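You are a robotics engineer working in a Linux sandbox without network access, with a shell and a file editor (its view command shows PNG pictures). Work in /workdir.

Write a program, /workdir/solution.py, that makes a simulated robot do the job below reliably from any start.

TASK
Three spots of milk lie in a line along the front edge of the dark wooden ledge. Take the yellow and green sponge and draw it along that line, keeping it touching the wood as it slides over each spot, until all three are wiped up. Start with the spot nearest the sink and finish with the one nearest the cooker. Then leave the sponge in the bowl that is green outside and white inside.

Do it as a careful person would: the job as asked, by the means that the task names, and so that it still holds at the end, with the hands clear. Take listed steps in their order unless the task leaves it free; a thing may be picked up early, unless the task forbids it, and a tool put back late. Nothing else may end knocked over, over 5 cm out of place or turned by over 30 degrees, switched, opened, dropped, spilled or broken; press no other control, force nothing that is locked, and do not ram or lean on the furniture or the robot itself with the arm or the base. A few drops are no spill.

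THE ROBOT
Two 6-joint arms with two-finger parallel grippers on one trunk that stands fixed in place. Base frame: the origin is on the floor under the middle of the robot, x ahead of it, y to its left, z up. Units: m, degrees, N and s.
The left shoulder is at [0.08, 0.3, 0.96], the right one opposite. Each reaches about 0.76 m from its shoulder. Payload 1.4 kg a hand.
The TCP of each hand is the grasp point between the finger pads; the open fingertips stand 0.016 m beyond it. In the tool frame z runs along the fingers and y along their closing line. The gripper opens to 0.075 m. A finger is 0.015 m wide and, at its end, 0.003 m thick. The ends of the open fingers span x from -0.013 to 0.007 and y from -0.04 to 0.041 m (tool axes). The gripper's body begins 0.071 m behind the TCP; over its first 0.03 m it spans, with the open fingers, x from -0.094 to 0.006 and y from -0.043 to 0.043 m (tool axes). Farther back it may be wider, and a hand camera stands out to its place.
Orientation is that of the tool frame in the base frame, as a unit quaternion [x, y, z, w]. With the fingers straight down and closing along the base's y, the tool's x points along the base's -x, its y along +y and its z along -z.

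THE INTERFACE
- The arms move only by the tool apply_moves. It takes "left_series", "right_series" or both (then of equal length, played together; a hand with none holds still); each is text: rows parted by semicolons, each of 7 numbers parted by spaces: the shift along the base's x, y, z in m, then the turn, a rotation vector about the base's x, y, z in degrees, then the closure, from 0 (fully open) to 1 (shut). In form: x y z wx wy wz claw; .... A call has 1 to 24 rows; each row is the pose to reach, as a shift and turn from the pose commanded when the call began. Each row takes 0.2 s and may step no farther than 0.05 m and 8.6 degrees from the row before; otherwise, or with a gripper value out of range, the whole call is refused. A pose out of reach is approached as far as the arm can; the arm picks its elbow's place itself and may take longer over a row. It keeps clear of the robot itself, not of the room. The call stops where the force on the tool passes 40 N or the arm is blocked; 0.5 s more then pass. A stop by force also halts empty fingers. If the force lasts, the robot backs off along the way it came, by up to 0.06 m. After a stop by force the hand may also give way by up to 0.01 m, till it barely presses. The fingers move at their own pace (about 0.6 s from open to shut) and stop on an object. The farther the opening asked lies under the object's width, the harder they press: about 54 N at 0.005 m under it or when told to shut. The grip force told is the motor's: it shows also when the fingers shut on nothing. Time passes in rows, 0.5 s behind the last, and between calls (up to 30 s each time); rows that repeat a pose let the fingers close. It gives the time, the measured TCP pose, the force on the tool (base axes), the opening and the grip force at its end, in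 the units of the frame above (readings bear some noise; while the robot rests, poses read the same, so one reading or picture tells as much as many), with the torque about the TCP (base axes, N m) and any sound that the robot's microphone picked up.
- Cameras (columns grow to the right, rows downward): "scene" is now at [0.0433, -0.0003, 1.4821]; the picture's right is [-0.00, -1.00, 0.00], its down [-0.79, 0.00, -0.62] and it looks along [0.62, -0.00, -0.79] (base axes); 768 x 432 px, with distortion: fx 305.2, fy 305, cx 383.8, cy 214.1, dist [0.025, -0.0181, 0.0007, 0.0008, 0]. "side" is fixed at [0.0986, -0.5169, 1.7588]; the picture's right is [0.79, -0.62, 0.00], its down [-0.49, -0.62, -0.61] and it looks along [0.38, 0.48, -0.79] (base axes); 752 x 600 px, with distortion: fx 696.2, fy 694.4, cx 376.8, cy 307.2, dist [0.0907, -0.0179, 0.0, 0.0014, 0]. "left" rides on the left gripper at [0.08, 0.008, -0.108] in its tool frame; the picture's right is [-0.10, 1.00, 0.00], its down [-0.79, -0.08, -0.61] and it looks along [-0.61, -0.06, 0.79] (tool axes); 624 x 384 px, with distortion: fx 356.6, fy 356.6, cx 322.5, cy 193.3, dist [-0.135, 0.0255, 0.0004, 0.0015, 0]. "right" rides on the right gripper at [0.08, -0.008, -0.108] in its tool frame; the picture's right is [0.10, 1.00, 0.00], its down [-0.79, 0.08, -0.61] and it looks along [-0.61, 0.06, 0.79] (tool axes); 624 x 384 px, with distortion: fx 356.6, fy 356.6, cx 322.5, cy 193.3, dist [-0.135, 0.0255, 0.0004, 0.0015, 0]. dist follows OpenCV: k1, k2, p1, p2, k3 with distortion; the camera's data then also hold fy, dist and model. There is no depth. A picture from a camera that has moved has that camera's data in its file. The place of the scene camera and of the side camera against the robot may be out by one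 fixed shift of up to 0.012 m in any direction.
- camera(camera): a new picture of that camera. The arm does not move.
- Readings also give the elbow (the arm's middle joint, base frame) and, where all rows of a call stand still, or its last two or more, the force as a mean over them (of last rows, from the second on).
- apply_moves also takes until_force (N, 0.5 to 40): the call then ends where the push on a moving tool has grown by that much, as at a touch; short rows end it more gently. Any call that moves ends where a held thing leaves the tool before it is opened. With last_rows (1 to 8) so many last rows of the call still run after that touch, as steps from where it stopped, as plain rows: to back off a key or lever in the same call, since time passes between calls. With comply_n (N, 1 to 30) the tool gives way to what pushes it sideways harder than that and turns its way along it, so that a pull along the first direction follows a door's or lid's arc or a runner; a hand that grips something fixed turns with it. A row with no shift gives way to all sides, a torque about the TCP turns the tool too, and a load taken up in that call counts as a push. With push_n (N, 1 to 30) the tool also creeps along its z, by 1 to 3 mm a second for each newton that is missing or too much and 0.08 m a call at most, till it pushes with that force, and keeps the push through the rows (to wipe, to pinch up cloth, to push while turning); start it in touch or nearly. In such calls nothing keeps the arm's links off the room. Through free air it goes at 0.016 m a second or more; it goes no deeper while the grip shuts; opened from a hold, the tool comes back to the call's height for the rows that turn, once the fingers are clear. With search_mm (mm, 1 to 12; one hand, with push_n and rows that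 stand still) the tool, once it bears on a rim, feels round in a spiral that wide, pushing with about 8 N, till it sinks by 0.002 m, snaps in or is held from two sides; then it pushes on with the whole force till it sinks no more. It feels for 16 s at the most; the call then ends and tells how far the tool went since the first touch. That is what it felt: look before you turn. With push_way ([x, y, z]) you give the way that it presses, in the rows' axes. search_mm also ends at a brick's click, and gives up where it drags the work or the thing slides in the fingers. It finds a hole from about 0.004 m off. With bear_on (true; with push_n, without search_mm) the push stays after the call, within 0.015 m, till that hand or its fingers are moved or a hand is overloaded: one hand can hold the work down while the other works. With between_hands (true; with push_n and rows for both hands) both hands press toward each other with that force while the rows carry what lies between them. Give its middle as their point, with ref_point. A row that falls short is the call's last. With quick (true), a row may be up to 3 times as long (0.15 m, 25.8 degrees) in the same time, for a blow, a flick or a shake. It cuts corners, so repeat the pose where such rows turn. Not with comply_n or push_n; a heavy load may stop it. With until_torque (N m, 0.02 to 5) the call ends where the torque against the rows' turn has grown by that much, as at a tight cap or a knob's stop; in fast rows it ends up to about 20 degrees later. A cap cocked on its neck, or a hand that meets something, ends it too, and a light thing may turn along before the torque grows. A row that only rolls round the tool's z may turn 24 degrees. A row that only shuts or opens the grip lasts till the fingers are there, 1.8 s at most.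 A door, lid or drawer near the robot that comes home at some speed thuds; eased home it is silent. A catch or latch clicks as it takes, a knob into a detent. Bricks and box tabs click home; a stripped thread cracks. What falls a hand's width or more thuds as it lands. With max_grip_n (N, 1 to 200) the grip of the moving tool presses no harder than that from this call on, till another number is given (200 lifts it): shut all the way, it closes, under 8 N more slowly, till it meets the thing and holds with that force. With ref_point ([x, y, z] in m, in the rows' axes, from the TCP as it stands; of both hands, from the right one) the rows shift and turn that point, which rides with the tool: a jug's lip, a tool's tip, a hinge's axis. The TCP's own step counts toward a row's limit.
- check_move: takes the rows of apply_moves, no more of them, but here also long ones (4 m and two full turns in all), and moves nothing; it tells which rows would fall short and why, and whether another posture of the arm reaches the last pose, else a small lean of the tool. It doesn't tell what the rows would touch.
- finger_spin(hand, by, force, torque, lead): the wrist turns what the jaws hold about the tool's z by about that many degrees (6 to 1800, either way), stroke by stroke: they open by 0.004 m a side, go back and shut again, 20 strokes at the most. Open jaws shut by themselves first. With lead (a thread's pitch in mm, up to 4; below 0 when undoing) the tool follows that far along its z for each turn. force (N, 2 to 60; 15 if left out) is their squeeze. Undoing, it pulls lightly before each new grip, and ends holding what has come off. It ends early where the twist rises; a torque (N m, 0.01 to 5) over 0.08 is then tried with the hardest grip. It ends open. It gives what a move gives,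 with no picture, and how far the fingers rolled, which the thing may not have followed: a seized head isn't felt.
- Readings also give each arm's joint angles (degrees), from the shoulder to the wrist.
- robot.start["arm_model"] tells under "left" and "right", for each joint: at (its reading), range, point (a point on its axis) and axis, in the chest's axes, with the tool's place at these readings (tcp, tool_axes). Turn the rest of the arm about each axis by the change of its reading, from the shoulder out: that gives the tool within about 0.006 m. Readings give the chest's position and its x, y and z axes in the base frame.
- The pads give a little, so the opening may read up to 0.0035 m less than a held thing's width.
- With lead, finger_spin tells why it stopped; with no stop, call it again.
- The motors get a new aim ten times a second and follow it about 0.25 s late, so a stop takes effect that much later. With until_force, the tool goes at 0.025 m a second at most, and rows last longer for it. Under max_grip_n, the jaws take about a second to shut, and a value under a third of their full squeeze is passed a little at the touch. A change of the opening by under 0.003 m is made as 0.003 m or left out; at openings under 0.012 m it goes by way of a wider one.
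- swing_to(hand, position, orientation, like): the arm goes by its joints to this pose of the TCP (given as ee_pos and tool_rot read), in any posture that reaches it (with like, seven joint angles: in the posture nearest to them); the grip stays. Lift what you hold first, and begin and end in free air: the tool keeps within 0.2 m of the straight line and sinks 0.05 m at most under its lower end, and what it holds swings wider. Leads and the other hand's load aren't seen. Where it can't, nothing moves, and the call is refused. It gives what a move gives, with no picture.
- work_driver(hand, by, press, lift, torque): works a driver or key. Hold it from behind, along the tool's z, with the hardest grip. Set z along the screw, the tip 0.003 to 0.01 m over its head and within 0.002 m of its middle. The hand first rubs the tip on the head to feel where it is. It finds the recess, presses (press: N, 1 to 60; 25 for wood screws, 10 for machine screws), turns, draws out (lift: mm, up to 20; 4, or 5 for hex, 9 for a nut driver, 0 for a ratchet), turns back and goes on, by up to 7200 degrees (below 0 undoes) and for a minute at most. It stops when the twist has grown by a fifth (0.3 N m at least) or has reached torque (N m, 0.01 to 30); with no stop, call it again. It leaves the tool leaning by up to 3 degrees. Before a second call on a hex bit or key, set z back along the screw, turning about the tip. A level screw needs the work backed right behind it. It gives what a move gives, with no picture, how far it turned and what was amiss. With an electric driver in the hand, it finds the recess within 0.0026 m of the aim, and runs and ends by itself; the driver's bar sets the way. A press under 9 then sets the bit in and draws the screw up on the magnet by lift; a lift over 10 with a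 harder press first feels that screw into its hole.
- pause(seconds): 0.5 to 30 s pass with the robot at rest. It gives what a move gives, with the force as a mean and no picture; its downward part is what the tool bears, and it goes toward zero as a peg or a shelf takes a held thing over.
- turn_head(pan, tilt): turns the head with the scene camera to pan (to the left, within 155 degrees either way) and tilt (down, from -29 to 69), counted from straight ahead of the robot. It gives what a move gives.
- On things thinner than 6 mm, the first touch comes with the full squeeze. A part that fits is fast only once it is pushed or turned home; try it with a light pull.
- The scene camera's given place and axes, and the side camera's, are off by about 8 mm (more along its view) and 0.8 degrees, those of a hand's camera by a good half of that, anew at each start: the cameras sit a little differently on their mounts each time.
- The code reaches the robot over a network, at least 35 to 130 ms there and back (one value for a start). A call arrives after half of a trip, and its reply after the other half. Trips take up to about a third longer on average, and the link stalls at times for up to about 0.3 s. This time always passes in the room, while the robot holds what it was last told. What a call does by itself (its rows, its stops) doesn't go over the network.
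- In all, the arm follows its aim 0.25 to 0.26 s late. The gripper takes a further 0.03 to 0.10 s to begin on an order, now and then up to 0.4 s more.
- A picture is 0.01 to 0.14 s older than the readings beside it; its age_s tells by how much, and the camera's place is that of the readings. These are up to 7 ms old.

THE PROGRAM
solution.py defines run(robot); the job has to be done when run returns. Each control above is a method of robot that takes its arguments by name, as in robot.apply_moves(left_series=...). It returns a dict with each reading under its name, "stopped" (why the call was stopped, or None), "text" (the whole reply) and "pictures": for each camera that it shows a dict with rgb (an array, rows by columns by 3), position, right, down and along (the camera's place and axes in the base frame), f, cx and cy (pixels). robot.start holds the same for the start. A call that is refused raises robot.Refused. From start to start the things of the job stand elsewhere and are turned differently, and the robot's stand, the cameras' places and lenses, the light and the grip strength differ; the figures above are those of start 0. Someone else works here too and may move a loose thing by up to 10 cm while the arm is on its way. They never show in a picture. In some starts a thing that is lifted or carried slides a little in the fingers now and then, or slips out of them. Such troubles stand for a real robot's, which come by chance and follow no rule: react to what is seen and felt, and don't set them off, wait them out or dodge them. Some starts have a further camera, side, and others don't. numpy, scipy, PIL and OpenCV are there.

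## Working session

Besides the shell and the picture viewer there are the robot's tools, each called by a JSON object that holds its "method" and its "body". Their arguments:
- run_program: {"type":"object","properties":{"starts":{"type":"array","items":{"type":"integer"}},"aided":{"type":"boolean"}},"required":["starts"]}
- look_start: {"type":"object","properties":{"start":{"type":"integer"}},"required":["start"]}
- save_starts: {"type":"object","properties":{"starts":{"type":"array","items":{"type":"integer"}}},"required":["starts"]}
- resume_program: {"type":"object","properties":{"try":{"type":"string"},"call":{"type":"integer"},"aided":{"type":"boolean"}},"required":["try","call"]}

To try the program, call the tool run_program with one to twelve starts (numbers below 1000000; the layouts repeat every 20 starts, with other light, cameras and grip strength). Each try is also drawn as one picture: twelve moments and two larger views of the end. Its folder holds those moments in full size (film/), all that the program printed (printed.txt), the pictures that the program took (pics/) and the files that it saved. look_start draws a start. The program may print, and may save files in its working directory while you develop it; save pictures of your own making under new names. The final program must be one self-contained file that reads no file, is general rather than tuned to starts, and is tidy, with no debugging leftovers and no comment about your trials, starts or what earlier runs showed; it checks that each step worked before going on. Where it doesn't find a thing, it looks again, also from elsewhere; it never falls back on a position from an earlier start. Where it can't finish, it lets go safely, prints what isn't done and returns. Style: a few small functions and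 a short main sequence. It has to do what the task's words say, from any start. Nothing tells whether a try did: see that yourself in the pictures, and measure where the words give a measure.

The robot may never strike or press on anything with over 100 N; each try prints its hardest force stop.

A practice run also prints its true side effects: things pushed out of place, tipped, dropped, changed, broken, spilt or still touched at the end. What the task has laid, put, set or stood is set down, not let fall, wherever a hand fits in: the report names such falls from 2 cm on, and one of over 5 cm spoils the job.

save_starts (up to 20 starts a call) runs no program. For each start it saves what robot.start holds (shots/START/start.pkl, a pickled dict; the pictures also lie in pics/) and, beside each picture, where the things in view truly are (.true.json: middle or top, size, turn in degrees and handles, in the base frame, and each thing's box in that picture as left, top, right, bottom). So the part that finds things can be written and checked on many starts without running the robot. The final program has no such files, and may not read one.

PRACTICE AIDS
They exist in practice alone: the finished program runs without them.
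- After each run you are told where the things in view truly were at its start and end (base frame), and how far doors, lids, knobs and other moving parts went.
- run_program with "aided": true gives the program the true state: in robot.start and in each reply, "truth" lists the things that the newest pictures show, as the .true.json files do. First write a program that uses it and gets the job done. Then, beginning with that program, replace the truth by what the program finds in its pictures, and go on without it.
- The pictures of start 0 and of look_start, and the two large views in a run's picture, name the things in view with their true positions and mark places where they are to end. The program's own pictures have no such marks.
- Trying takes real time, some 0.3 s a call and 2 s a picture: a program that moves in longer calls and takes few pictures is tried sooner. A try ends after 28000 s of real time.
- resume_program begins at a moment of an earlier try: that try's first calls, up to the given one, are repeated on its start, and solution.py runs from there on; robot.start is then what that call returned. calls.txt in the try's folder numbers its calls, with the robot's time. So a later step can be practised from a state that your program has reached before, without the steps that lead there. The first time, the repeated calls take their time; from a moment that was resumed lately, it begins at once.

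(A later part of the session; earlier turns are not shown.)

```bash
cd /workdir/dev; cat p1*.py p2*.py
```

```text
"""Wipe three spots of milk off the ledge with the sponge, then leave the sponge in the green bowl.

The left arm wipes and the right arm serves the bowl; the sponge changes hands by being laid on the
ledge. The head camera finds the things, and each hand's own camera guides its fingers round the sponge.
"""
import itertools
import math
from collections import namedtuple

import cv2
import numpy as np
from scipy.optimize import least_squares
from scipy.spatial.transform import Rotation

LEDGE_Z = 0.91
SPONGE_SIZE = np.array([0.098, 0.066, 0.035])
PAD_Z = 0.0085           # where the green pad begins, above the sponge's middle
BOWL_RADIUS = 0.074
RIM_Z = LEDGE_Z + 0.068
JAW = 0.075
UP = np.array([0.0, 0.0, 1.0])

Pose = namedtuple("Pose", "p R")
Sponge = namedtuple("Sponge", "p yaw rest")      # p: on the ledge under its middle; rest: its roll, 0 with the pad up


class Setback(Exception):
    """A step did not work; the job goes on from a fresh look."""


# ---------------------------------------------------------------- geometry

def turn(axes, *degrees):
    """Rotations about the named axes; the angles may be arrays."""
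    angles = np.stack(np.broadcast_arrays(*degrees), -1)
    flat = Rotation.from_euler(axes, angles.reshape(-1, len(axes)), degrees=True).as_matrix()
    return flat.reshape(angles.shape[:-1] + (3, 3))


def rotvec(R):
    return Rotation.from_matrix(R).as_rotvec(degrees=True)


def from_rotvec(w):
    return Rotation.from_rotvec(w, degrees=True).as_matrix()


def tool(yaw, lean, roll=0.0):
    """Fingers down, leaning forward by lean, then rolled about the heading and turned to yaw."""
    return turn("ZXY", yaw, roll, -lean) * [-1, 1, -1]


def tool_angles(R):
    yaw, roll, back = Rotation.from_matrix(R * [-1, 1, -1]).as_euler("ZXY", degrees=True)
    return np.array([yaw, -back, roll])


def rotate(R, v):
    return np.einsum("...ij,...j->...i", R, v)


def moved(pose, shift):
    return Pose(pose.p + shift, pose.R)


def stacked(poses):
    return Pose(*map(np.array, zip(*poses)))


def heading(yaw):
    return np.array([math.cos(math.radians(yaw)), math.sin(math.radians(yaw)), 0.0])


def bearing(way):
    return math.degrees(math.atan2(way[1], way[0]))


def on_ledge(point):
    return np.array([point[0], point[1], LEDGE_Z])


def flat_distance(a, b):
    return np.linalg.norm((np.asarray(a) - b)[..., :2], axis=-1)


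def combinations(*choices):
    """Every way to pick one value from each of the choices, as one row for each choice."""
    return np.array(list(itertools.product(*choices))).T


def cube(reach, count):
    return combinations(*[np.linspace(-reach, reach, count)] * 3).T


def flat_shifts(reach, count):
    return combinations(*[np.linspace(-reach, reach, count)] * 2, [0]).T


def sponge_pose(sponge):
    return Pose(sponge.p + UP * sponge_size(sponge.rest)[2] / 2, turn("ZX", sponge.yaw, sponge.rest))


def sponge_size(rest):
    """Length, width and height of the sponge as it lies."""
    return np.abs(turn("x", rest)) @ SPONGE_SIZE


# ---------------------------------------------------------------- pictures

class View:
    """A picture with its camera model; mount replaces the camera's given pose."""

    def __init__(self, picture, mount=None):
        self.rgb = picture["rgb"].astype(np.float32)
        axes = np.column_stack([picture[k] for k in ("right", "down", "along")])
        self.pose = mount or Pose(np.array(picture["position"], float), axes)
        self.focal = np.array([picture["f"], picture.get("fy", picture["f"])])
        self.centre = np.array([picture["cx"], picture["cy"]])
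        self.dist = picture.get("dist", np.zeros(5))

    def project(self, points):
        local = (points - self.pose.p) @ self.pose.R
        x, y = np.moveaxis(local[..., :2] / np.maximum(local[..., 2:], 1e-3), -1, 0)
        k1, k2, p1, p2, k3 = self.dist
        r = np.minimum(x * x + y * y, 2.5)
        gain = 1 + r * (k1 + r * (k2 + r * k3))
        bent = [x * gain + 2 * p1 * x * y + p2 * (r + 2 * x * x), y * gain + p1 * (r + 2 * y * y) + 2 * p2 * x * y]
        return np.stack(bent, -1) * self.focal + self.centre

    def sample(self, image, points, beyond=cv2.BORDER_CONSTANT):
        """The image's values at a two-dimensional array of points in space."""
        uv = self.project(points).astype(np.float32)
        return cv2.remap(image, uv[..., 0], uv[..., 1], cv2.INTER_LINEAR, borderMode=beyond)

    def colours(self, grey=None):
        """Masks of green and yellow; a hand camera is balanced on grey points, the head's on the bright parts."""
        smooth = cv2.GaussianBlur(self.rgb, (0, 0), 0.8)
        log = np.log(smooth + 6)
        tint = np.dstack([log[..., 1] - log[..., 0], log[..., 1] - log[..., 2]])
        if grey is None:
            neutral = tint[(self.rgb.max(2) < 240) & (self.rgb.mean(2) > np.percentile(self.rgb.mean(2), 70))]
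            washed_out = np.False_
        else:
            neutral = self.sample(tint, grey[None])[0]
            washed_out = (smooth[..., :2].min(2) > 235) & (tint[..., 1] > 0.06)
        over_red, over_blue = np.moveaxis(tint - np.median(neutral, axis=0), -1, 0)
        green = (over_red > 0.13) & (over_red + over_blue > 0.17)
        yellow = (over_red > -0.28) & (over_blue > np.maximum(0.25 - over_red, 0.32 + over_red))
        return (green & ~washed_out).astype(np.uint8), (yellow & ~green | washed_out).astype(np.uint8)

    def glare(self, coloured):
        """The colourless rest of overexposed patches that are for a good part coloured."""
        labels = cv2.connectedComponents((self.rgb[..., 1] > 240).astype(np.uint8))[1]
        share = np.bincount(labels.ravel(), coloured.ravel()) / np.bincount(labels.ravel()).clip(1)
        return ((share > 0.3)[labels] & (labels > 0) & (coloured == 0)).astype(np.uint8)


def table_grid(z, step=0.002):
    """Points at height z over the space before the robot."""
    x, y = np.meshgrid(np.arange(0.28, 0.84, step), np.arange(-0.56, 0.62, step), indexing="ij")
    return np.dstack([x, y, np.full(x.shape, z)])


def blobs(mask):
    count, labels, stats, _ = cv2.connectedComponentsWithStats(mask.astype(np.uint8))
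    return [labels == i for i in range(1, count) if stats[i, cv2.CC_STAT_AREA] > 20]


def finger_edges():
    """Points on the edges of the open fingers, and the edges' directions, in the tool frame."""
    outer = [(6, 3.1, 14), (6, 4.8, 4), (6, 6.2, -4), (6, 8, -12), (6, 15.8, -30), (6, 23.3, -49), (6, 24.1, -57)]
    inner = [(-9.2, 0, 13), (-21.1, 0, 0), (-29.3, 0, -15), (-37.3, 0, -30), (-49.4, 0, -45)]
    root, tip = [(6, 3, -59.5), (6, 21, -59.5)], [(6, 0, 16), (6, 3, 16)]
    points, ways = [], []
    for (line, count), side in itertools.product(((outer, 5), (inner, 7), (root, 10), (tip, 4)), (1, -1)):
        line = (np.array(line) / 1000 + [0, JAW / 2, 0]) * [1, side, 1]
        for a, b in zip(line, line[1:]):
            points += [a + (b - a) * (k + 0.5) / count for k in range(count)]
            ways += [(b - a) / np.linalg.norm(b - a)] * count
    return np.array(points), np.array(ways)


def fit_mount(view):
    """The hand camera's true pose in the tool frame, from where it sees the open fingers."""
    points, ways = finger_edges()
    along = view.project(points + 0.001 * ways) - view.project(points)
    tx, ty = (along / np.linalg.norm(along, axis=1, keepdims=True)).T[..., None]
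    shift = np.zeros(3)
    for blur, reach, count in ((2.0, 0.016, 21), (1.2, 0.0018, 7), (1.2, 0.0006, 7)):
        r, g, b = cv2.split(cv2.GaussianBlur(np.log(view.rgb + 12), (0, 0), blur))
        image = np.dstack([(r + g + b) / 3, 2 * (r - b), 2 * (r - g)]) * blur / 8
        shifts = shift + cube(reach, count)
        gx, gy = (view.sample(cv2.Sobel(image, -1, *d), points - shifts[:, None]) for d in ((1, 0), (0, 1)))
        edge = np.maximum(np.linalg.norm(gx * ty - gy * tx, axis=2) - np.linalg.norm(gx * tx + gy * ty, axis=2), 0)
        shift = shifts[(edge / (edge + 0.05)).mean(1).argmax()]
    return Pose(view.pose.p + shift, view.pose.R)


def sponge_slab(low, high):
    """Surface points of the sponge between two heights, in its own frame."""
    corner, edge = 0.008, 0.003
    angle = np.radians(np.arange(7.5, 360, 15))
    way = np.column_stack([np.cos(angle), np.sin(angle)])
    rings = []
    for z in (low, low + edge / 3, low + edge, high - edge, high - edge / 3, high):
        inset = edge - math.sqrt(max(edge ** 2 - max(abs(z) - SPONGE_SIZE[2] / 2 + edge, 0) ** 2, 0))
        ring = np.sign(way) * (SPONGE_SIZE[:2] / 2 - corner) + way * (corner - inset)
        rings.append(np.column_stack([ring, np.full(len(ring), z)]))
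    return np.vstack(rings)


class SpongeFit:
    """Lays the sponge's outline, and that of its layer nearer the camera, on the picture's colours."""

    def __init__(self, view, grey=None):
        green, yellow = view.colours(grey)
        count, labels = cv2.connectedComponents(cv2.dilate(green | yellow, np.ones((5, 5), np.uint8)))
        may_be_pad = np.bincount(labels[yellow > 0], minlength=count) > 15
        may_be_pad[labels[0]] = True             # its foam may lie beyond the picture's top
        green &= may_be_pad[labels]
        white, half = view.glare(green | yellow), SPONGE_SIZE[2] / 2
        self.view = view
        self.mask = cv2.morphologyEx(green | yellow | white, cv2.MORPH_CLOSE, np.ones((3, 3), np.uint8))
        self.whole = sponge_slab(-half, half), self.signed_distance(self.mask)
        self.pad = sponge_slab(PAD_Z, half), self.signed_distance(green | white)
        self.foam = sponge_slab(-half, PAD_Z), self.signed_distance(yellow | white)

    @staticmethod
    def signed_distance(mask):
        """Pixels to the mask's border; where the picture's edge cuts the mask, that edge counts as border."""
        mask = np.pad(mask[1:-1, 1:-1], 1)
        inside, outside = (np.minimum(cv2.distanceTransform(m, cv2.DIST_L2, 5), 500) for m in (mask, 1 - mask))
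        return cv2.GaussianBlur(np.where(mask > 0, 0.5 - inside, outside - 0.5), (0, 0), 0.7)

    def outlines(self, pose):
        layer = self.pad if (self.view.pose.p - pose.p) @ pose.R[:, 2] > PAD_Z else self.foam
        for points, distance in (self.whole, layer):
            uv = self.view.project(points @ pose.R.T + pose.p)
            hull = cv2.convexHull(uv.astype(np.float32), returnPoints=False).ravel()
            hull = np.r_[hull, hull[0]]
            way = np.r_[0, np.cumsum(np.linalg.norm(np.diff(uv[hull], axis=0), axis=1))]
            marks = np.linspace(0, way[-1], 70, endpoint=False)
            yield np.column_stack([np.interp(marks, way, c) for c in points[hull].T]), distance

    def misfit(self, outlines, R, places):
        """Pixels from each outline point to its colour's border, for each of the places."""
        return np.hstack([self.view.sample(d, o @ R.T + places[:, None], cv2.BORDER_REPLICATE) for o, d in outlines])

    def mismatch(self, pose, shifts):
        """For each shift of the pose: the misfit's size, four pixels more outside the picture, and what is inside."""
        outlines, places = list(self.outlines(pose)), pose.p + shifts
        points = np.vstack([outline for outline, _ in outlines]) @ pose.R.T + places[:, None]
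        inside = self.view.sample(np.ones_like(self.mask), points)
        return np.abs(self.misfit(outlines, pose.R, places)) + 4 * (1 - inside), inside

    def search(self, guesses, shifts, blur):
        """The best of the guessed poses, each tried with all shifts."""
        costs = np.array([np.minimum(self.mismatch(pose, shifts)[0], blur).mean(1) for pose in guesses])
        guess, shift = np.unravel_index(costs.argmin(), costs.shape)
        return moved(guesses[guess], shifts[shift])

    def refine(self, guess, shift_spread, turn_spread, pixels):
        """The fitted pose, and the share of its outline in the picture that lies on the borders."""
        spread, x = np.r_[shift_spread, turn_spread], np.zeros(6)

        def posed(x):
            return Pose(guess.p + x[:3] * spread[:3], from_rotvec(x[3:] * spread[3:]) @ guess.R)

        def residuals(x, outlines, scale):
            pose = posed(x)
            e = self.misfit(outlines, pose.R, pose.p[None])[0] / scale
            return np.r_[e / np.sqrt(1 + e * e), 0.7 * x]

        def slopes(x, *args):
            steps = 0.03 * np.eye(6)
            return np.column_stack([(residuals(x + d, *args) - residuals(x - d, *args)) / 0.06 for d in steps])

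        for scale in (4 * pixels, 2 * pixels, pixels):
            outlines = list(self.outlines(posed(x)))
            x = least_squares(residuals, x, slopes, args=(outlines, scale), max_nfev=15).x
        errors, inside = self.mismatch(posed(x), np.zeros((1, 3)))
        return posed(x), np.mean(errors < 1.5 * pixels) / max(inside.mean(), 0.6)


def find_sponge(view, bowl):
    """The sponge as it lies on the ledge, on whichever side, or None."""
    fit, grid = SpongeFit(view), table_grid(LEDGE_Z + 0.025)
    green, yellow = (view.sample(mask, grid) > 0 for mask in view.colours())
    shifts = flat_shifts(0.016, 9)
    best, best_share = None, 0.65
    for blob in blobs(view.sample(fit.mask, grid) & (flat_distance(grid, bowl) > BOWL_RADIUS + 0.008)):
        if not 600 < blob.sum() < 5000 or (blob & yellow).sum() < 40:
            continue
        place, green_share = on_ledge(grid[blob].mean(0)), green[blob].mean()
        for rest in (0 if green_share > 0.4 else 180, 90):
            guesses = [sponge_pose(Sponge(place, yaw, rest)) for yaw in range(0, 360 if rest == 90 else 180, 10)]
            pose, share = fit.refine(fit.search(guesses, shifts, 4), [0.02, 0.02, 1e-4], [0.1, 0.1, 15], 1.5)
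            if share > best_share and flat_distance(pose.p, bowl) > BOWL_RADIUS:
                best, best_share = Sponge(on_ledge(pose.p), bearing(pose.R[:, 0]), rest), share
    return best


def track_sponge(view, pose):
    """The least level shift of this pose that explains what the hand lets show of the held sponge."""
    def silhouette(low, high):
        corners = view.project(sponge_slab(low, high) @ pinched.T + pose.p) - middle + 45
        return cv2.fillConvexPoly(np.zeros((91, 91), np.float32), cv2.convexHull(np.rint(corners).astype(np.int32)), 1)

    half, middle = SPONGE_SIZE[2] / 2, view.project(pose.p)
    pinched = pose.R * np.where(np.abs(pose.R[2]) < 0.7, [1, 0.75, 0.75], 1)
    whole, pad, foam = silhouette(-half, half), silhouette(PAD_Z, half), silhouette(-half, PAD_Z)
    layers = (pad, whole - pad) if (view.pose.p - pose.p) @ pose.R[:, 2] > PAD_Z else (whole - foam, foam)
    seen = (cv2.getRectSubPix(mask.astype(np.float32), (181, 181), tuple(middle)) for mask in view.colours())
    explained = sum(cv2.matchTemplate(*pair, cv2.TM_CCORR) for pair in zip(seen, layers)) / whole.sum()
    shifts = flat_shifts(0.04, 41)
    column, row = np.rint(view.project(pose.p + shifts) - middle + 45).astype(int).clip(0, 90).T
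    return shifts[(explained[row, column] - shifts ** 2 @ [67, 20, 0]).argmax()]


def rearranged(before, now, place):
    """Whether green or yellow shows near the place where the earlier picture had none."""
    grid = table_grid(LEDGE_Z + 0.02)
    old, new = (view.sample(np.maximum(*view.colours()), grid) for view in (before, now))
    fresh = cv2.erode(new, np.ones((3, 3), np.uint8)) > cv2.dilate(old, np.ones((5, 5), np.uint8))
    return fresh[flat_distance(grid, place) < 0.12].sum() > 30


def find_bowl(view):
    """The middle of the bowl's rim, a circle with white within and a green wall under its near side, or None."""
    def ring(image, radius):
        return view.sample(image, centres[:, None] + ways * radius)

    grid = table_grid(RIM_Z)
    green = view.colours()[0].astype(np.float32)
    light = np.log(view.rgb.min(2) + 10)
    white = ((view.rgb.min(2) > 0.75 * view.rgb.max(2)) & (view.rgb.min(2) > 60)).astype(np.float32)
    near = cv2.dilate(view.sample(green, grid), np.ones((41, 41), np.uint8), iterations=2) > 0
    centres = grid[::2, ::2][near[::2, ::2]][:32000]
    ways = np.array([heading(a) for a in range(0, 360, 6)])
    inner, outer = BOWL_RADIUS - 0.004, BOWL_RADIUS + 0.004
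    for _ in range(2):
        if not len(centres):
            return None
        rim = (np.clip(2 * (ring(light, inner) - ring(light, outer)), 0, 1) * ring(white, inner)).mean(1)
        eye = view.pose.p - centres
        facing = eye @ ways.T / np.linalg.norm(eye, axis=1, keepdims=True)
        outline = BOWL_RADIUS / np.sqrt(1 - facing[..., None] ** 2)
        band = ring(green, (BOWL_RADIUS + outline) / 2) * (1 - ring(green, outline + 0.006))
        wall = np.average(band, 1, facing > 0.45 * facing.max(1, keepdims=True))
        score = (rim + wall) * (np.minimum(rim, wall) > 0.2)
        best = score.argmax()
        centre, centres = centres[best], centres[best] + flat_shifts(0.004, 9)
    return centre if score[best] > 0.82 else None


def sponge_in_bowl(view, bowl):
    grid = table_grid(RIM_Z)
    green, yellow = view.colours()
    return (view.sample(green | yellow, grid)[flat_distance(grid, bowl) < BOWL_RADIUS - 0.006] > 0).mean() > 0.2


def find_milk(view):
    """White patches with darker wood all round them, as arrays of their points, the leftmost first."""
    grid = table_grid(LEDGE_Z)
    top = view.sample(view.rgb, grid)
    pale = top.min(2)
    ground = cv2.medianBlur(pale.astype(np.uint8), 61).astype(np.float32)
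    patches = []
    for blob in blobs((pale > 1.4 * ground + 12) & (pale > 0.7 * top.max(2))):
        inner, outer = (cv2.dilate(blob.astype(np.uint8), np.ones((k, k), np.uint8)) > 0 for k in (7, 21))
        around = np.percentile(pale[outer & ~inner], 90)
        if around < 0.66 * np.median(pale[blob]) and np.ptp(grid[blob], axis=0).max() < 0.1:
            patches.append(grid[blob])
    return sorted(patches, key=lambda patch: -patch[:, 1].mean())


def find_spots(view):
    """The middles of the three spots in a line, from the sink on the left to the cooker, or None."""
    def unevenness(line):
        return flat_distance(line[1], line.mean(0))

    middles = [(patch.min(0) + patch.max(0)) / 2 for patch in find_milk(view) if len(patch) > 200]
    lines = [line for line in map(np.array, itertools.combinations(middles, 3))
             if np.ptp(line[:, 0]) < 0.06 and np.ptp(line[:, 1]) < 0.4 and unevenness(line) < 0.02]
    return min(lines, key=unevenness, default=None)


# ---------------------------------------------------------------- the arms

# Balls (x, y, z, radius) in the tool frame that cover the open hand: first its fingertips, last its camera.
HAND = np.array([(x, side * y, z, r) for x, y, z, r in [
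    (0.007, 0.040, 0.016, 0), (-0.013, 0.040, 0.016, 0), (0.006, 0.046, -0.012, 0), (0.006, 0.054, -0.03, 0),
    (0.006, 0.062, -0.05, 0), (0.006, 0.062, -0.07, 0), (-0.035, 0.045, -0.02, 0), (-0.06, 0.055, -0.05, 0),
    (-0.094, 0.062, -0.075, 0), (0.04, 0, -0.12, 0.01), (0.092, 0.008, -0.124, 0.018)] for side in (1, -1)])
FINGER_GREY = np.array([(0.006, y, z) for y in (-0.048, -0.044, 0.044, 0.048) for z in np.linspace(-0.05, -0.03, 8)])


def bowl_gap(points, bowl, hollow=False):
    """How far the points are from the bowl, taken as a half ball."""
    out, up = flat_distance(points, bowl), points[..., 2] - RIM_Z
    wall = np.hypot(out, up) - BOWL_RADIUS
    if hollow:
        return np.where(up > 0, np.hypot(out - BOWL_RADIUS, up), np.abs(wall))
    return np.where(up > 0, np.hypot(np.maximum(out - BOWL_RADIUS, 0), up), wall)


class Arm:
    """One arm. Poses are given as the head camera sees the room; offset and twist lead from there to the readings."""

    def __init__(self, robot, side):
        self.robot, self.side, self.reply = robot, side, robot.start
        self.offset, self.twist = np.zeros(3), np.eye(3)
        self.aim, self.claw = self.reading, 0.0
        self.held, self.first_force, self.first_offset = None, 0.0, self.offset
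        self.learn_links(robot.start["arm_model"][side], np.array(robot.start["chest position"]))
        picture = robot.start["pictures"].get(side) or self.picture()
        given, hand = View(picture).pose, self.reading
        self.mount = fit_mount(View(picture, Pose(hand.R.T @ (given.p - hand.p), hand.R.T @ given.R)))
        self.home = Pose(np.array([0.25, 0.48, 1.02]), tool(30, 20)) if side == "left" else \
            Pose(np.array([0.27, -0.40, 1.02]), tool(-10, 20))

    def learn_links(self, model, chest):
        point, swing_axis = np.array(model["point"]) + chest, np.array(model["axis"][5])
        hand = Pose(np.array(model["tcp"]) + chest, np.array(model["tool_axes"]).T)
        wrist = point[5] + swing_axis * ((point[6] - point[5]) @ swing_axis)
        self.base, self.shoulder = np.r_[point[0, :2], point[1, 2]], flat_distance(point[0], point[1])
        self.links = np.linalg.norm([point[3] - point[1], point[4] - point[3], wrist - point[4]], axis=1)
        self.wrist = hand.R.T @ (wrist - hand.p)
        at, limits = (np.array(model[key])[[1, 3, 4, 5, 6]] for key in ("at", "range"))
        self.limits = limits + (self.joints(hand)[0] - at)[:, None]

    def joints(self, pose):
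        """Angles of the five joints beyond the first, and how much the arm lacks of full stretch."""
        upper, fore, last = self.links
        wrist = pose.p + rotate(pose.R, self.wrist) - self.base
        far = np.hypot(wrist[..., 0], wrist[..., 1])
        out, x, z = wrist * [1, 1, 0] / far[..., None], pose.R[..., 0], pose.R[..., 2]
        pitch = np.arctan2((z * out).sum(-1), -z[..., 2])
        swing = np.arcsin(np.clip((z * np.cross(UP, out)).sum(-1), -1, 1))
        roll = np.arccos(np.clip(-(x * out).sum(-1) * np.cos(pitch) - x[..., 2] * np.sin(pitch), -1, 1))
        r, h = far - self.shoulder - last * np.sin(pitch), wrist[..., 2] + last * np.cos(pitch)
        bend = np.arccos(np.clip((r * r + h * h - upper ** 2 - fore ** 2) / (2 * upper * fore), -1, 1))
        lift = np.arctan2(r, h) - np.arctan2(fore * np.sin(bend), upper + fore * np.cos(bend))
        angles = np.stack(np.broadcast_arrays(lift, bend, np.pi - pitch - lift - bend, swing, roll), -1)
        return np.degrees(angles), upper + fore - np.hypot(r, h)

    def inward(self, point):
        way = (self.base - point) * [1, 1, 0]
        return way / np.linalg.norm(way, axis=-1, keepdims=True)

    def room(self, pose, bowl, hollow=False, floor=None):
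        """What these poses have to spare, in metres, of reach and of clearance; below zero they won't do."""
        angles, slack = self.joints(self.as_read(pose))
        spare = np.minimum(angles - self.limits[:, 0], self.limits[:, 1] - angles).min(-1) - 3
        points = pose.p[..., None, :] + HAND[:, :3] @ np.swapaxes(pose.R, -1, -2)
        heights = points[..., 2] - HAND[:, 3]
        clear = heights[..., -2:].min(-1) - LEDGE_Z - 0.008 if floor is None else heights.min(-1) - floor
        if bowl is not None:
            clear = np.minimum(clear, (bowl_gap(points, bowl, hollow) - HAND[:, 3]).min(-1))
        return np.minimum(np.minimum(slack - 0.005, spare * 0.002), clear)

    @property
    def reading(self):
        return Pose(np.array(self.reply[self.side + "_ee_pos"]),
                    Rotation.from_quat(self.reply[self.side + "_tool_rot"]).as_matrix())

    @property
    def pose(self):
        return Pose(self.reading.p - self.offset, self.twist @ self.reading.R)

    @property
    def lag(self):
        return self.reading.p - self.aim.p

    @property
    def grip_force(self):
        return self.reply[self.side + "_gripper_force"]

    @property
    def gripping(self):
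        return self.grip_force > 2 and self.reply[self.side + "_gripper_width"] > 0.008

    @property
    def firm(self):
        """The foam pushes back less once the sponge has slid towards the fingertips."""
        return self.grip_force > 0.6 * self.first_force

    def as_read(self, pose):
        return Pose(pose.p + self.offset, self.twist.T @ pose.R)

    def picture(self):
        return self.robot.camera(camera=self.side)["pictures"][self.side]

    def foam_in_view(self):
        return View(self.picture(), self.mount).colours(FINGER_GREY)[1] > 0

    def play(self, poses, patience=8):
        """Sends readings' poses as rows; a stop or a lost sponge is a setback."""
        part, rest = poses[:22], poses[22:]
        rows = [np.r_[pose.p - self.aim.p, rotvec(pose.R @ self.aim.R.T), self.claw] for pose in part]
        series = "; ".join(" ".join(f"{value:.5f}" for value in row) for row in rows)
        self.reply = self.robot.apply_moves(**{self.side + "_series": series})
        stopped = self.reply["stopped"]
        self.aim = self.reading if stopped else part[-1]
        if self.held and not self.gripping:
            self.held = None
            raise Setback("the sponge slipped out of the fingers")
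        if stopped:
            if "left the tool" not in stopped or not patience:       # foam that gives way can pass for leaving
                raise Setback(stopped)
            at = np.argmin([np.linalg.norm(pose.p - self.aim.p) for pose in part])
            rest, patience = between(self.aim, part[at], 0.02) + poses[at + 1:], patience - 1
        if rest:
            self.play(rest, patience)

    def glide(self, corners, step):
        """Plays the way through these readings' poses, slower where the elbow swings far and at the end."""
        poses = [self.aim] + through([self.aim] + corners, step)
        counts = np.ceil(np.abs(np.diff(self.joints(stacked(poses))[0][:, 1])) / (330 * step))
        counts[-1] += 2
        self.play([pose for a, b, count in zip(poses, poses[1:], counts) for pose in between(a, b, step, count)])

    def move(self, *goals, step=0.03):
        self.glide([self.as_read(goal) for goal in goals], step)

    def settle(self, goal):
        """Moves to the goal and makes up for what the soft joints leave it short by."""
        self.move(goal, step=0.015)
        goal, gain, miss = self.as_read(goal), 0.85, np.zeros(3)
        for _ in range(3):
            earlier, miss = miss, goal.p - self.reading.p
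            if np.linalg.norm(miss) < 0.0025 or np.linalg.norm(self.aim.p + miss - goal.p) > 0.02:
                break
            if miss @ earlier < 0:               # it overshot, as it does near full stretch
                gain /= 2
            self.glide([moved(self.aim, gain * miss)], 0.006)

    def travel(self, goal, bowl, floor):
        """Moves to the goal by the shortest way that is within reach and clear of the bowl and the floor height."""
        start = self.pose
        if np.linalg.norm(self.lag) > 0.016 or np.linalg.norm(rotvec(self.aim.R.T @ self.reading.R)) > 5:
            self.aim = self.reading

        def detours(pose):
            return [[]] + [[moved(pose, UP * up + self.inward(pose.p) * back)]
                           for up, back in ((0.03, 0.04), (0, 0.08), (0.05, 0.1), (0.03, 0.16))]

        def merit(way):
            poses = stacked(through([start] + way, 0.015))
            room = self.room(poses, bowl, floor=floor)
            if self.held and bowl is not None:
                room = np.minimum(room, bowl_gap(held_corners(poses, self.held), bowl).min(-1))
            return -np.maximum(0.015 - room, 0).sum() - 0.002 * len(room)

        self.move(*max((a + b + [goal] for a in detours(start) for b in detours(goal)), key=merit))

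    def set_jaws(self, width):
        self.claw = 1 - width / JAW
        self.play([self.aim])

    def sight(self, sponge, reach):
        """Sees the sponge with the hand camera, and so learns where the hand truly is."""
        lying, hand = sponge_pose(sponge), self.pose
        fit = SpongeFit(View(self.picture(), self.mount), FINGER_GREY)
        guess = Pose(hand.R.T @ (lying.p - hand.p), self.reading.R.T @ lying.R)
        seen, share = fit.refine(fit.search([guess], cube(reach, 19), 15), [0.02] * 3, [4] * 3, 1.5)
        R = lying.R @ seen.R.T
        offset, twist = self.reading.p - lying.p + R @ seen.p, R @ self.reading.R.T
        if share < 0.5 or np.linalg.norm(rotvec(twist)) > 14 or np.linalg.norm(offset) > 0.055:
            self.offset, self.twist = np.zeros(3), np.eye(3)
            raise Setback("the sponge does not lie where it was seen")
        self.offset, self.twist = offset, twist


def between(a, b, step, least=1):
    """Poses from a (left out) to b, close enough to be rows."""
    first, last = tool_angles(a.R), tool_angles(b.R)
    count = math.ceil(max(1, least, np.linalg.norm(b.p - a.p) / step, np.abs(last - first).sum() / 7))
    shares = np.arange(1, count + 1)[:, None] / count
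    return [Pose(*pair) for pair in zip(a.p + (b.p - a.p) * shares, tool(*(first + (last - first) * shares).T))]


def through(corners, step):
    return [pose for a, b in zip(corners, corners[1:]) for pose in between(a, b, step)]
```

```bash
cd /workdir/dev; cat p3*.py p4*.py
```

```text
# ---------------------------------------------------------------- choosing grips and places

LIFT = 0.03
Grip = namedtuple("Grip", "p R ready cost")      # the tool's pose against the lying sponge; arrays hold many
Held = namedtuple("Held", "grip sponge")         # with the sponge as it lay when it was taken
Transfer = namedtuple("Transfer", "cost arm held place yaw")


def pinches(sponge):
    """Grips across the sponge's width; from their ready places the fingers come in along their length."""
    lean, roll, back = combinations((0, 10, 18, 24, 30, 34, 38, 42, 45), (0, -5, 5), (0, 0.01, 0.02))
    R, top = tool(0, lean, roll), sponge_size(sponge.rest)[2]
    tips = 0.2 * top
    p = np.column_stack([-0.004 - back, 0 * back, tips - np.abs(roll) * 0.0003 - (R[:, 2] @ HAND[:4, :3].T).min(1)])
    cost = np.abs(roll) / 8 + back / 0.025 + np.abs(lean - 28) / 60 + np.maximum(lean - 38, 0) / 12
    return Grip(p, R, drawn_back(Pose(p, R), top - tips + 0.006).p, cost)


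def presses(sponge):
    """Both fingertips on the sponge's back, best beyond its middle so that it does not roll over when dragged."""
    lean, skew, beyond = combinations((20, 30, 38, 45, 52), (0, -25, 25), (0.09, 0, -0.2))
    R, (_, width, top) = tool(90 + skew, lean), sponge_size(sponge.rest)
    p = np.outer(beyond, [0, width, 0]) + UP * (top - 0.021) - R @ [0.007, 0, 0.016]
    return Grip(p, R, p + UP * 0.029, np.abs(lean - 30) / 60 + np.abs(skew) / 50 + 12 * (0.15 - beyond) ** 2)


def nth(grips, index):
    return Grip(*(field[index] for field in grips))


def hand_at(grip, place, yaw, pitch=0.0):
    """The tool's pose that has the sponge over this place, its far end raised by pitch."""
    R, middle = turn("ZY", yaw, -pitch), UP * SPONGE_SIZE[2] / 2
    return Pose(place + middle + rotate(R, grip.p - middle), R @ grip.R)


def held_sponge(hand, held):
    """The pose of the held sponge's middle."""
    R = hand.R @ held.grip.R.T
    return Pose(hand.p + rotate(R, UP * sponge_size(held.sponge.rest)[2] / 2 - held.grip.p),
                R @ turn("x", held.sponge.rest))


def held_corners(hand, held):
    pose = held_sponge(hand, held)
    return pose.p[..., None, :] + cube(0.47, 2) * SPONGE_SIZE @ np.swapaxes(pose.R, -1, -2)


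def poised(grip, place, yaw):
    """The tool's pose with the fingertips just over the sponge."""
    return hand_at(grip._replace(p=grip.ready), place, yaw)


def drawn_back(pose, height):
    along = pose.R[..., 2]
    return moved(pose, along / along[..., 2:] * height)


def raised(arm, pose):
    return moved(pose, UP * LIFT + arm.inward(pose.p) * 0.03)


def lookout(arm, ready):
    """A pose above and behind the ready one, from which the hand camera has the sponge well in view."""
    back = arm.inward(ready.p) + np.cross(UP, ready.R[..., 1])
    return moved(ready, UP * 0.025 + 0.03 * back / np.linalg.norm(back, axis=-1, keepdims=True))


def strain(room):
    """The cost of having little room."""
    return np.where(room < 0, np.inf, 4000 * np.maximum(0.025 - room, 0) ** 2)


def grasp_cost(arm, grips, place, yaw, bowl):
    """The cost of taking or laying the sponge at this place and yaw."""
    grasp, ready = hand_at(grips, place, yaw), poised(grips, place, yaw)
    stages = grasp, ready, lookout(arm, ready), raised(arm, grasp)
    return grips.cost + strain(np.min([arm.room(stage, bowl) for stage in stages], axis=0))


def stroke(spots, yaw):
    """The sponge's places from before the first spot to beyond the last."""
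    way = (spots[-1] - spots[0]) / np.linalg.norm(spots[-1] - spots[0])
    lead = way * (0.085 + 0.0004 * abs(yaw))
    return np.array([spots[0] - lead, *spots, spots[-1] + 0.8 * lead])


def wipe_costs(arm, grips, spots, bowl):
    """The costs of wiping with these grips, and the sponge's yaw for each row of them."""
    yaws = np.array([0, -10, -20, -30])
    rooms = [arm.room(hand_at(grips, stroke(spots, yaw)[:, None], yaw), bowl).min(0) for yaw in yaws]
    return strain(np.array(rooms)) + np.abs(yaws)[:, None] / 100, yaws


def in_bowl(grips, bowl, yaw, pitch):
    """The tool's poses with the sponge just over the rim, and with it resting in the bowl."""
    over, down = bowl + UP * (0.022 + 0.0007 * pitch), bowl - UP * (0.04 - 0.0004 * pitch)
    return hand_at(grips, over, yaw, pitch), hand_at(grips, down, yaw, pitch)


def bowl_costs(arm, grips, bowl):
    """The costs of serving the bowl with these grips, and the sponge's yaw and pitch for each row of them."""
    ways = combinations((0, -20, 20), (0, 5, 10, 15, 20)).T + [bearing(-arm.inward(bowl)), 0]
    costs = [strain(np.min([arm.room(pose, bowl, hollow=True) for pose in in_bowl(grips, bowl, *way)], axis=0))
             + way[1] / 25 + abs(way[0] - ways[0, 0]) / 100 for way in ways]
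    return np.reshape(costs, (len(ways), -1)), ways


def grasps(arm, grips, scene, use_cost=0):
    """The ways to take the sponge where it lies, from either end, each with its cost; the cheapest first."""
    sponge = scene.sponge
    ends = sponge._replace(yaw=(sponge.yaw + 180) % 360 - 180), \
        sponge._replace(yaw=sponge.yaw % 360 - 180, rest=-sponge.rest)
    costs = [grasp_cost(arm, grips, end.p, end.yaw, scene.bowl) + use_cost for end in ends]
    ways = [(cost, Held(nth(grips, i), end)) for end, row in zip(ends, costs) for i, cost in enumerate(row)]
    return sorted(ways, key=lambda way: way[0])


def handover_places(taker, use_cost, scene, origin):
    """Free places on the ledge, with yaws, and what it costs the taker to get the sponge from each."""
    x, y, yaw = combinations(scene.spots[:, 0].mean() + np.array([-0.03, -0.01, 0.02, 0.05, 0.08]),
                             np.arange(-0.16, 0.17, 0.02), range(-60, 61, 10))
    places = np.column_stack([x, y, np.full(len(x), LEDGE_Z)])
    to_milk = np.min([flat_distance(places, spot) for spot in scene.milk], axis=0, initial=1)
    awkward = 2 * flat_distance(places, origin) + 20 * np.maximum(0.14 - to_milk, 0)
    free, usable = (flat_distance(places, scene.bowl) > 0.15) & (to_milk > 0.105), np.isfinite(use_cost)
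    places, yaw, grips = places[free], yaw[free], nth(pinches(scene.sponge), usable)
    costs = grasp_cost(taker, grips, places[:, None], yaw[:, None], scene.bowl) + use_cost[usable]
    return places, yaw, costs.min(1, initial=np.inf) + awkward[free]


def best_handover(giver, grip, offers, bowl):
    """The cheapest of these places that the giver can serve with this grip: cost, place and yaw."""
    places, yaws, costs = offers
    costs = costs + grasp_cost(giver, grip, places, yaws, bowl)
    if not np.isfinite(costs).any():
        return np.inf, None, None
    return costs.min(), places[costs.argmin()], yaws[costs.argmin()]


def best_transfer(arms, grips, scene, offers):
    """The cheapest way to bring the sponge to one of these places."""
    plans = []
    for arm in arms:
        for cost, held in grasps(arm, grips, scene)[:24]:
            lay_cost, place, yaw = best_handover(arm, held.grip, offers, scene.bowl)
            plans.append(Transfer(cost - held.grip.cost + lay_cost, arm, held, place, yaw))
    return min(plans, key=lambda plan: plan.cost)


# ---------------------------------------------------------------- the steps

SQUEEZE = 0.5            # the share of its width that the gripped sponge keeps
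PRESS = 0.011            # how far the wiping arm aims below where the wood stops it
EXTRA_STEP_COST, DRAG_COST = 0.7, 0.4
HEAD_ANGLES = ((5, 52), (-10, 56), (20, 48), (5, 60))
Scene = namedtuple("Scene", "sponge bowl spots milk view")


def survey(robot, spots):
    """Finds the things, turning the head if one is missing. The sponge is None once it is in the bowl."""
    for pan, tilt in HEAD_ANGLES:
        robot.turn_head(pan=pan, tilt=tilt)
        view = head_view(robot)
        bowl, line = find_bowl(view), find_spots(view) if spots is None else spots
        if bowl is None or line is None:
            continue
        milk = [p.mean(0) for p in find_milk(view) if flat_distance(line, p.mean(0)).min() < 0.05]
        sponge = find_sponge(view, bowl)
        if sponge or sponge_in_bowl(view, bowl):
            return Scene(sponge, bowl, line, milk, view)
    raise Setback("the sponge, the bowl or the three spots cannot be seen")


def head_view(robot):
    return View(robot.camera(camera="scene")["pictures"]["scene"])


def approach(arm, held, scene):
    """Brings the open fingers just over the sponge, guided by the hand camera; returns the pose of the grip."""
    (grip, sponge), bowl = held, scene.bowl
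    grasp, ready = hand_at(grip, sponge.p, sponge.yaw), poised(grip, sponge.p, sponge.yaw)
    arm.travel(lookout(arm, ready), bowl, LEDGE_Z + sponge_size(sponge.rest)[2] + 0.015)
    planned = arm.room(stacked([ready, grasp]), bowl).min()
    arm.sight(sponge, 0.045)
    if arm.room(stacked([ready, grasp]), bowl).min() < min(planned - 0.004, 0.008):
        raise Setback("the sponge is too far for this grip")
    for _ in range(4):
        arm.settle(ready)
        arm.sight(sponge, 0.014)
        if abs((arm.pose.p - ready.p) @ ready.R[:, 1]) < (JAW - sponge_size(sponge.rest)[1]) / 2 - 0.0025:
            break
    if rearranged(scene.view, head_view(arm.robot), sponge.p):
        raise Setback("something has been moved, at or near the sponge")
    return grasp


def take(arm, held, scene):
    """Pinches the sponge and lifts it."""
    for _ in range(3):
        grasp = approach(arm, held, scene)
        arm.move(grasp, step=0.01)
        note("entered", arm)
        if arm.lag[2] < 0.01:                    # with more, a finger may have landed on the sponge
            break
    arm.settle(grasp)
    arm.set_jaws(SQUEEZE * sponge_size(held.sponge.rest)[1])
    if not arm.gripping:
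        raise Setback("the fingers did not get the sponge")
    arm.held, arm.first_force, arm.first_offset = held, arm.grip_force, arm.offset
    arm.move(moved(grasp, UP * 0.015))
    arm.settle(raised(arm, grasp))


def drag(arm, held, place, yaw, scene):
    """Slides the sponge to the place under both fingertips."""
    press = approach(arm, held, scene)
    arm.set_jaws(0.055)
    arm.move(press, step=0.008)
    note("pressed", arm)
    trim = arm.inward(press.p) * 0.018           # a pressing arm gives way outward
    arm.move(moved(press, trim), moved(hand_at(held.grip, place, yaw), trim), step=0.008)
    note("dragged", arm)
    arm.move(moved(arm.pose, UP * 0.015), step=0.015)


def clings(arm):
    """Raises the hand; tells whether the foam kept its place in the hand camera's picture, caught on a fingertip."""
    before = arm.foam_in_view()
    arm.move(moved(arm.pose, UP * 0.03), step=0.015)
    after = arm.foam_in_view()
    note("clings", arm.side, int(before.sum()), int(after.sum()), int((before & after).sum()))
    return (before & after).sum() > 0.5 * (before | after).sum() + 300


def let_go(arm):
    """Opens the fingers and lifts them briskly off the sponge; anew from below if it comes along."""
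    arm.held = None
    arm.set_jaws(JAW)
    down = arm.pose
    for tries_left in (2, 1, 0):
        arm.play(between(arm.aim, arm.as_read(moved(down, UP * 0.06)), 0.04))
        if not clings(arm) or not tries_left:
            break
        arm.move(down, step=0.008)


def withdraw(arm, bowl):
    """Frees the hand and parks the arm."""
    if arm.claw or flat_distance(arm.pose.p, arm.home.p) > 0.03:
        let_go(arm)
        arm.travel(arm.home, bowl, LEDGE_Z + 0.075)


def lay(arm, place, yaw, bowl):
    """Sets the held sponge down on the ledge and parks the arm."""
    down = hand_at(arm.held.grip, place, yaw)
    arm.travel(raised(arm, down), bowl, LEDGE_Z + 0.015)
    try:
        arm.move(moved(down, UP * 0.01), step=0.015)
        arm.settle(down)
    finally:
        withdraw(arm, bowl)


def align(arm):
    """Sets the arm's offset right by where the head camera sees the held sponge."""
    shift = track_sponge(head_view(arm.robot), held_sponge(arm.pose, arm.held))
    note("align", shift, "believed", held_sponge(arm.pose, arm.held).p)
    arm.offset = arm.offset - shift


def lane(arm, scene):
    """Poses that carry the sponge past the milk, as far behind it as the arm reaches."""
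    for back, pitch in itertools.product((0.095, 0.08, 0.06, 0.04, 0.02, 0), (0, 5, 10)):
        places = scene.spots[[-1, 0]] + [[back, -0.04, LIFT], [back, 0.06, LIFT]]
        poses = [hand_at(arm.held.grip, p + UP * 0.0005 * pitch, bearing(-arm.inward(p)), pitch) for p in places]
        if min(arm.room(pose, scene.bowl) for pose in poses) > 0.008:
            break
    note("lane", back, pitch)
    return poses


def touch_down(arm, pose):
    """Lowers the sponge till the wood holds the hand back."""
    arm.move(pose, step=0.006)
    for _ in range(12):
        if arm.lag[2] > PRESS + 0.001:
            return
        arm.play([moved(arm.aim, UP * -0.004)] * 2)
    raise Setback("the sponge did not meet the wood")


def slide(arm, corners):
    """Draws the sponge along the wood in short stretches, each aimed to keep it pressed and on its line."""
    for count, pose in enumerate(through(corners, 0.045)):
        arm.offset = arm.offset + UP * (arm.pose.p - pose.p)[2]
        if count % 2 == 0:
            align(arm)
        arm.move(moved(pose, [-arm.lag[0], 0, -PRESS]), step=0.01)
        note("stroke", arm, pose.p)


def wipe(arm, scene):
    """Draws the held sponge over the three spots in one stroke, from the sink to the cooker."""
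    costs, yaws = wipe_costs(arm, arm.held.grip, scene.spots, scene.bowl)
    yaw = yaws[costs[:, 0].argmin()]
    corners = [hand_at(arm.held.grip, place, yaw) for place in stroke(scene.spots, yaw)]
    behind = lane(arm, scene)
    arm.travel(behind[0], scene.bowl, LEDGE_Z + 0.015)
    arm.move(behind[1], moved(corners[0], UP * LIFT))
    arm.settle(moved(corners[0], UP * 0.015))
    align(arm)
    touch_down(arm, corners[0])
    note("depth", arm, yaw)
    slide(arm, corners)
    arm.move(moved(arm.pose, UP * 0.01), raised(arm, arm.pose), step=0.015)


def hover(arm, pose):
    """Holds the sponge at this pose, set right to the left or right by the head camera; returns its last view."""
    for _ in range(3):
        arm.settle(pose)
        view, sponge = head_view(arm.robot), held_sponge(arm.pose, arm.held)
        shift, side = track_sponge(view, sponge), np.cross(UP, sponge.p - view.pose.p)
        miss = shift @ side / side[1] if arm.firm else 0
        note("hover", shift, "miss", miss, "believed", sponge.p)
        arm.offset = arm.offset - [0, miss, 0]
        if abs(miss) < 0.006:
            break
    return view


def serve(arm, bowl):
    """Sets the held sponge down in the bowl, once the bowl is seen to be right under it."""
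    for _ in range(3):
        costs, ways = bowl_costs(arm, arm.held.grip, bowl)
        if not np.isfinite(costs).any() or not arm.firm:
            break
        over, down = in_bowl(arm.held.grip, bowl, *ways[costs[:, 0].argmin()])
        arm.travel(over, bowl, LEDGE_Z + 0.015)
        before, bowl = bowl, find_bowl(hover(arm, over))
        note("bowl over", bowl, before, ways[costs[:, 0].argmin()], costs.min())
        if bowl is None:
            break
        if flat_distance(bowl, before) < 0.015:
            arm.move(moved(over, bowl - before), moved(down, bowl - before), step=0.008)
            note("down", arm)
            return withdraw(arm, bowl)
    raise Setback("the bowl cannot be served with this grip")


def wiping_costs(arm, scene):
    return wipe_costs(arm, pinches(scene.sponge), scene.spots, scene.bowl)[0].min(0)


def serving_costs(arm, scene):
    return bowl_costs(arm, pinches(scene.sponge), scene.bowl)[0].min(0)


def fetch(arm, other, scene, use_cost):
    """Takes the sponge with a grip fit for its use and returns True, or else moves it to a handier place."""
    sponge = scene.sponge
    cost, held = grasps(arm, pinches(sponge), scene, use_cost)[0]
    offers = handover_places(arm, use_cost, scene, sponge.p)
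    later = np.full(len(use_cost), offers[2].min(initial=np.inf) + EXTRA_STEP_COST)
    relays = handover_places(other, later, scene, sponge.p)
    carry = best_transfer((arm, other), pinches(sponge), scene, offers)
    pull = best_transfer((arm, other), presses(sponge), scene, [np.concatenate(both) for both in zip(offers, relays)])
    note("fetch", arm.side, cost, held, "\n[        carry", tuple(carry), "\n[        slide", tuple(pull))
    if cost < min(carry.cost, pull.cost + DRAG_COST) + EXTRA_STEP_COST:
        take(arm, held, scene)
        return True
    if carry.cost < pull.cost + DRAG_COST:
        take(carry.arm, carry.held, scene)
        lay(carry.arm, carry.place, carry.yaw, scene.bowl)
    elif np.isfinite(pull.cost):
        drag(pull.arm, pull.held, pull.place, pull.yaw, scene)
    else:
        raise Setback("neither arm can get at the sponge")
    return False


def hand_over(giver, taker, scene):
    """Lays the sponge where the other arm can best take it for the bowl."""
    bowl = find_bowl(head_view(giver.robot))
    scene = scene._replace(milk=[], bowl=scene.bowl if bowl is None or flat_distance(bowl, scene.bowl) > 0.12 else bowl)
    offers = handover_places(taker, serving_costs(taker, scene), scene, giver.pose.p)
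    cost, place, yaw = best_handover(giver, giver.held.grip, offers, scene.bowl)
    note("hand over", cost, place, yaw)
    if not np.isfinite(cost):
        place, yaw = scene.spots[-1], 0
    lay(giver, place, yaw, scene.bowl)


def clear_hands(arms, scene):
    """Lays what is still held back where it was taken and parks both arms, so that the whole ledge is in view."""
    for arm in arms:
        if arm.held:
            arm.offset = arm.first_offset
            lay(arm, arm.held.sponge.p, arm.held.sponge.yaw, scene.bowl)
        withdraw(arm, scene and scene.bowl)


def run(robot):
    arms = left, right = Arm(robot, "left"), Arm(robot, "right")
    scene, strokes = None, 0
    for rounds_left in reversed(range(16)):
        try:
            clear_hands(arms, scene)
            scene = survey(robot, scene and scene.spots)
            note("scene", scene)
            if scene.sponge is None or not rounds_left:
                break
            if strokes == 0 or scene.milk and strokes < 3:
                if fetch(left, right, scene, wiping_costs(left, scene)):
                    wipe(left, scene)
                    strokes += 1
                    hand_over(left, right, scene)
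            elif fetch(right, left, scene, serving_costs(right, scene)):
                serve(right, scene.bowl)
        except (Setback, robot.Refused) as setback:
            print("Setback:", setback)
            note("Setback:", setback)
    if not scene or scene.milk or not strokes:
        print("Not done: the milk is not all wiped up.")
    if not scene or scene.sponge:
        print("Not done: the sponge is not in the bowl.")
```

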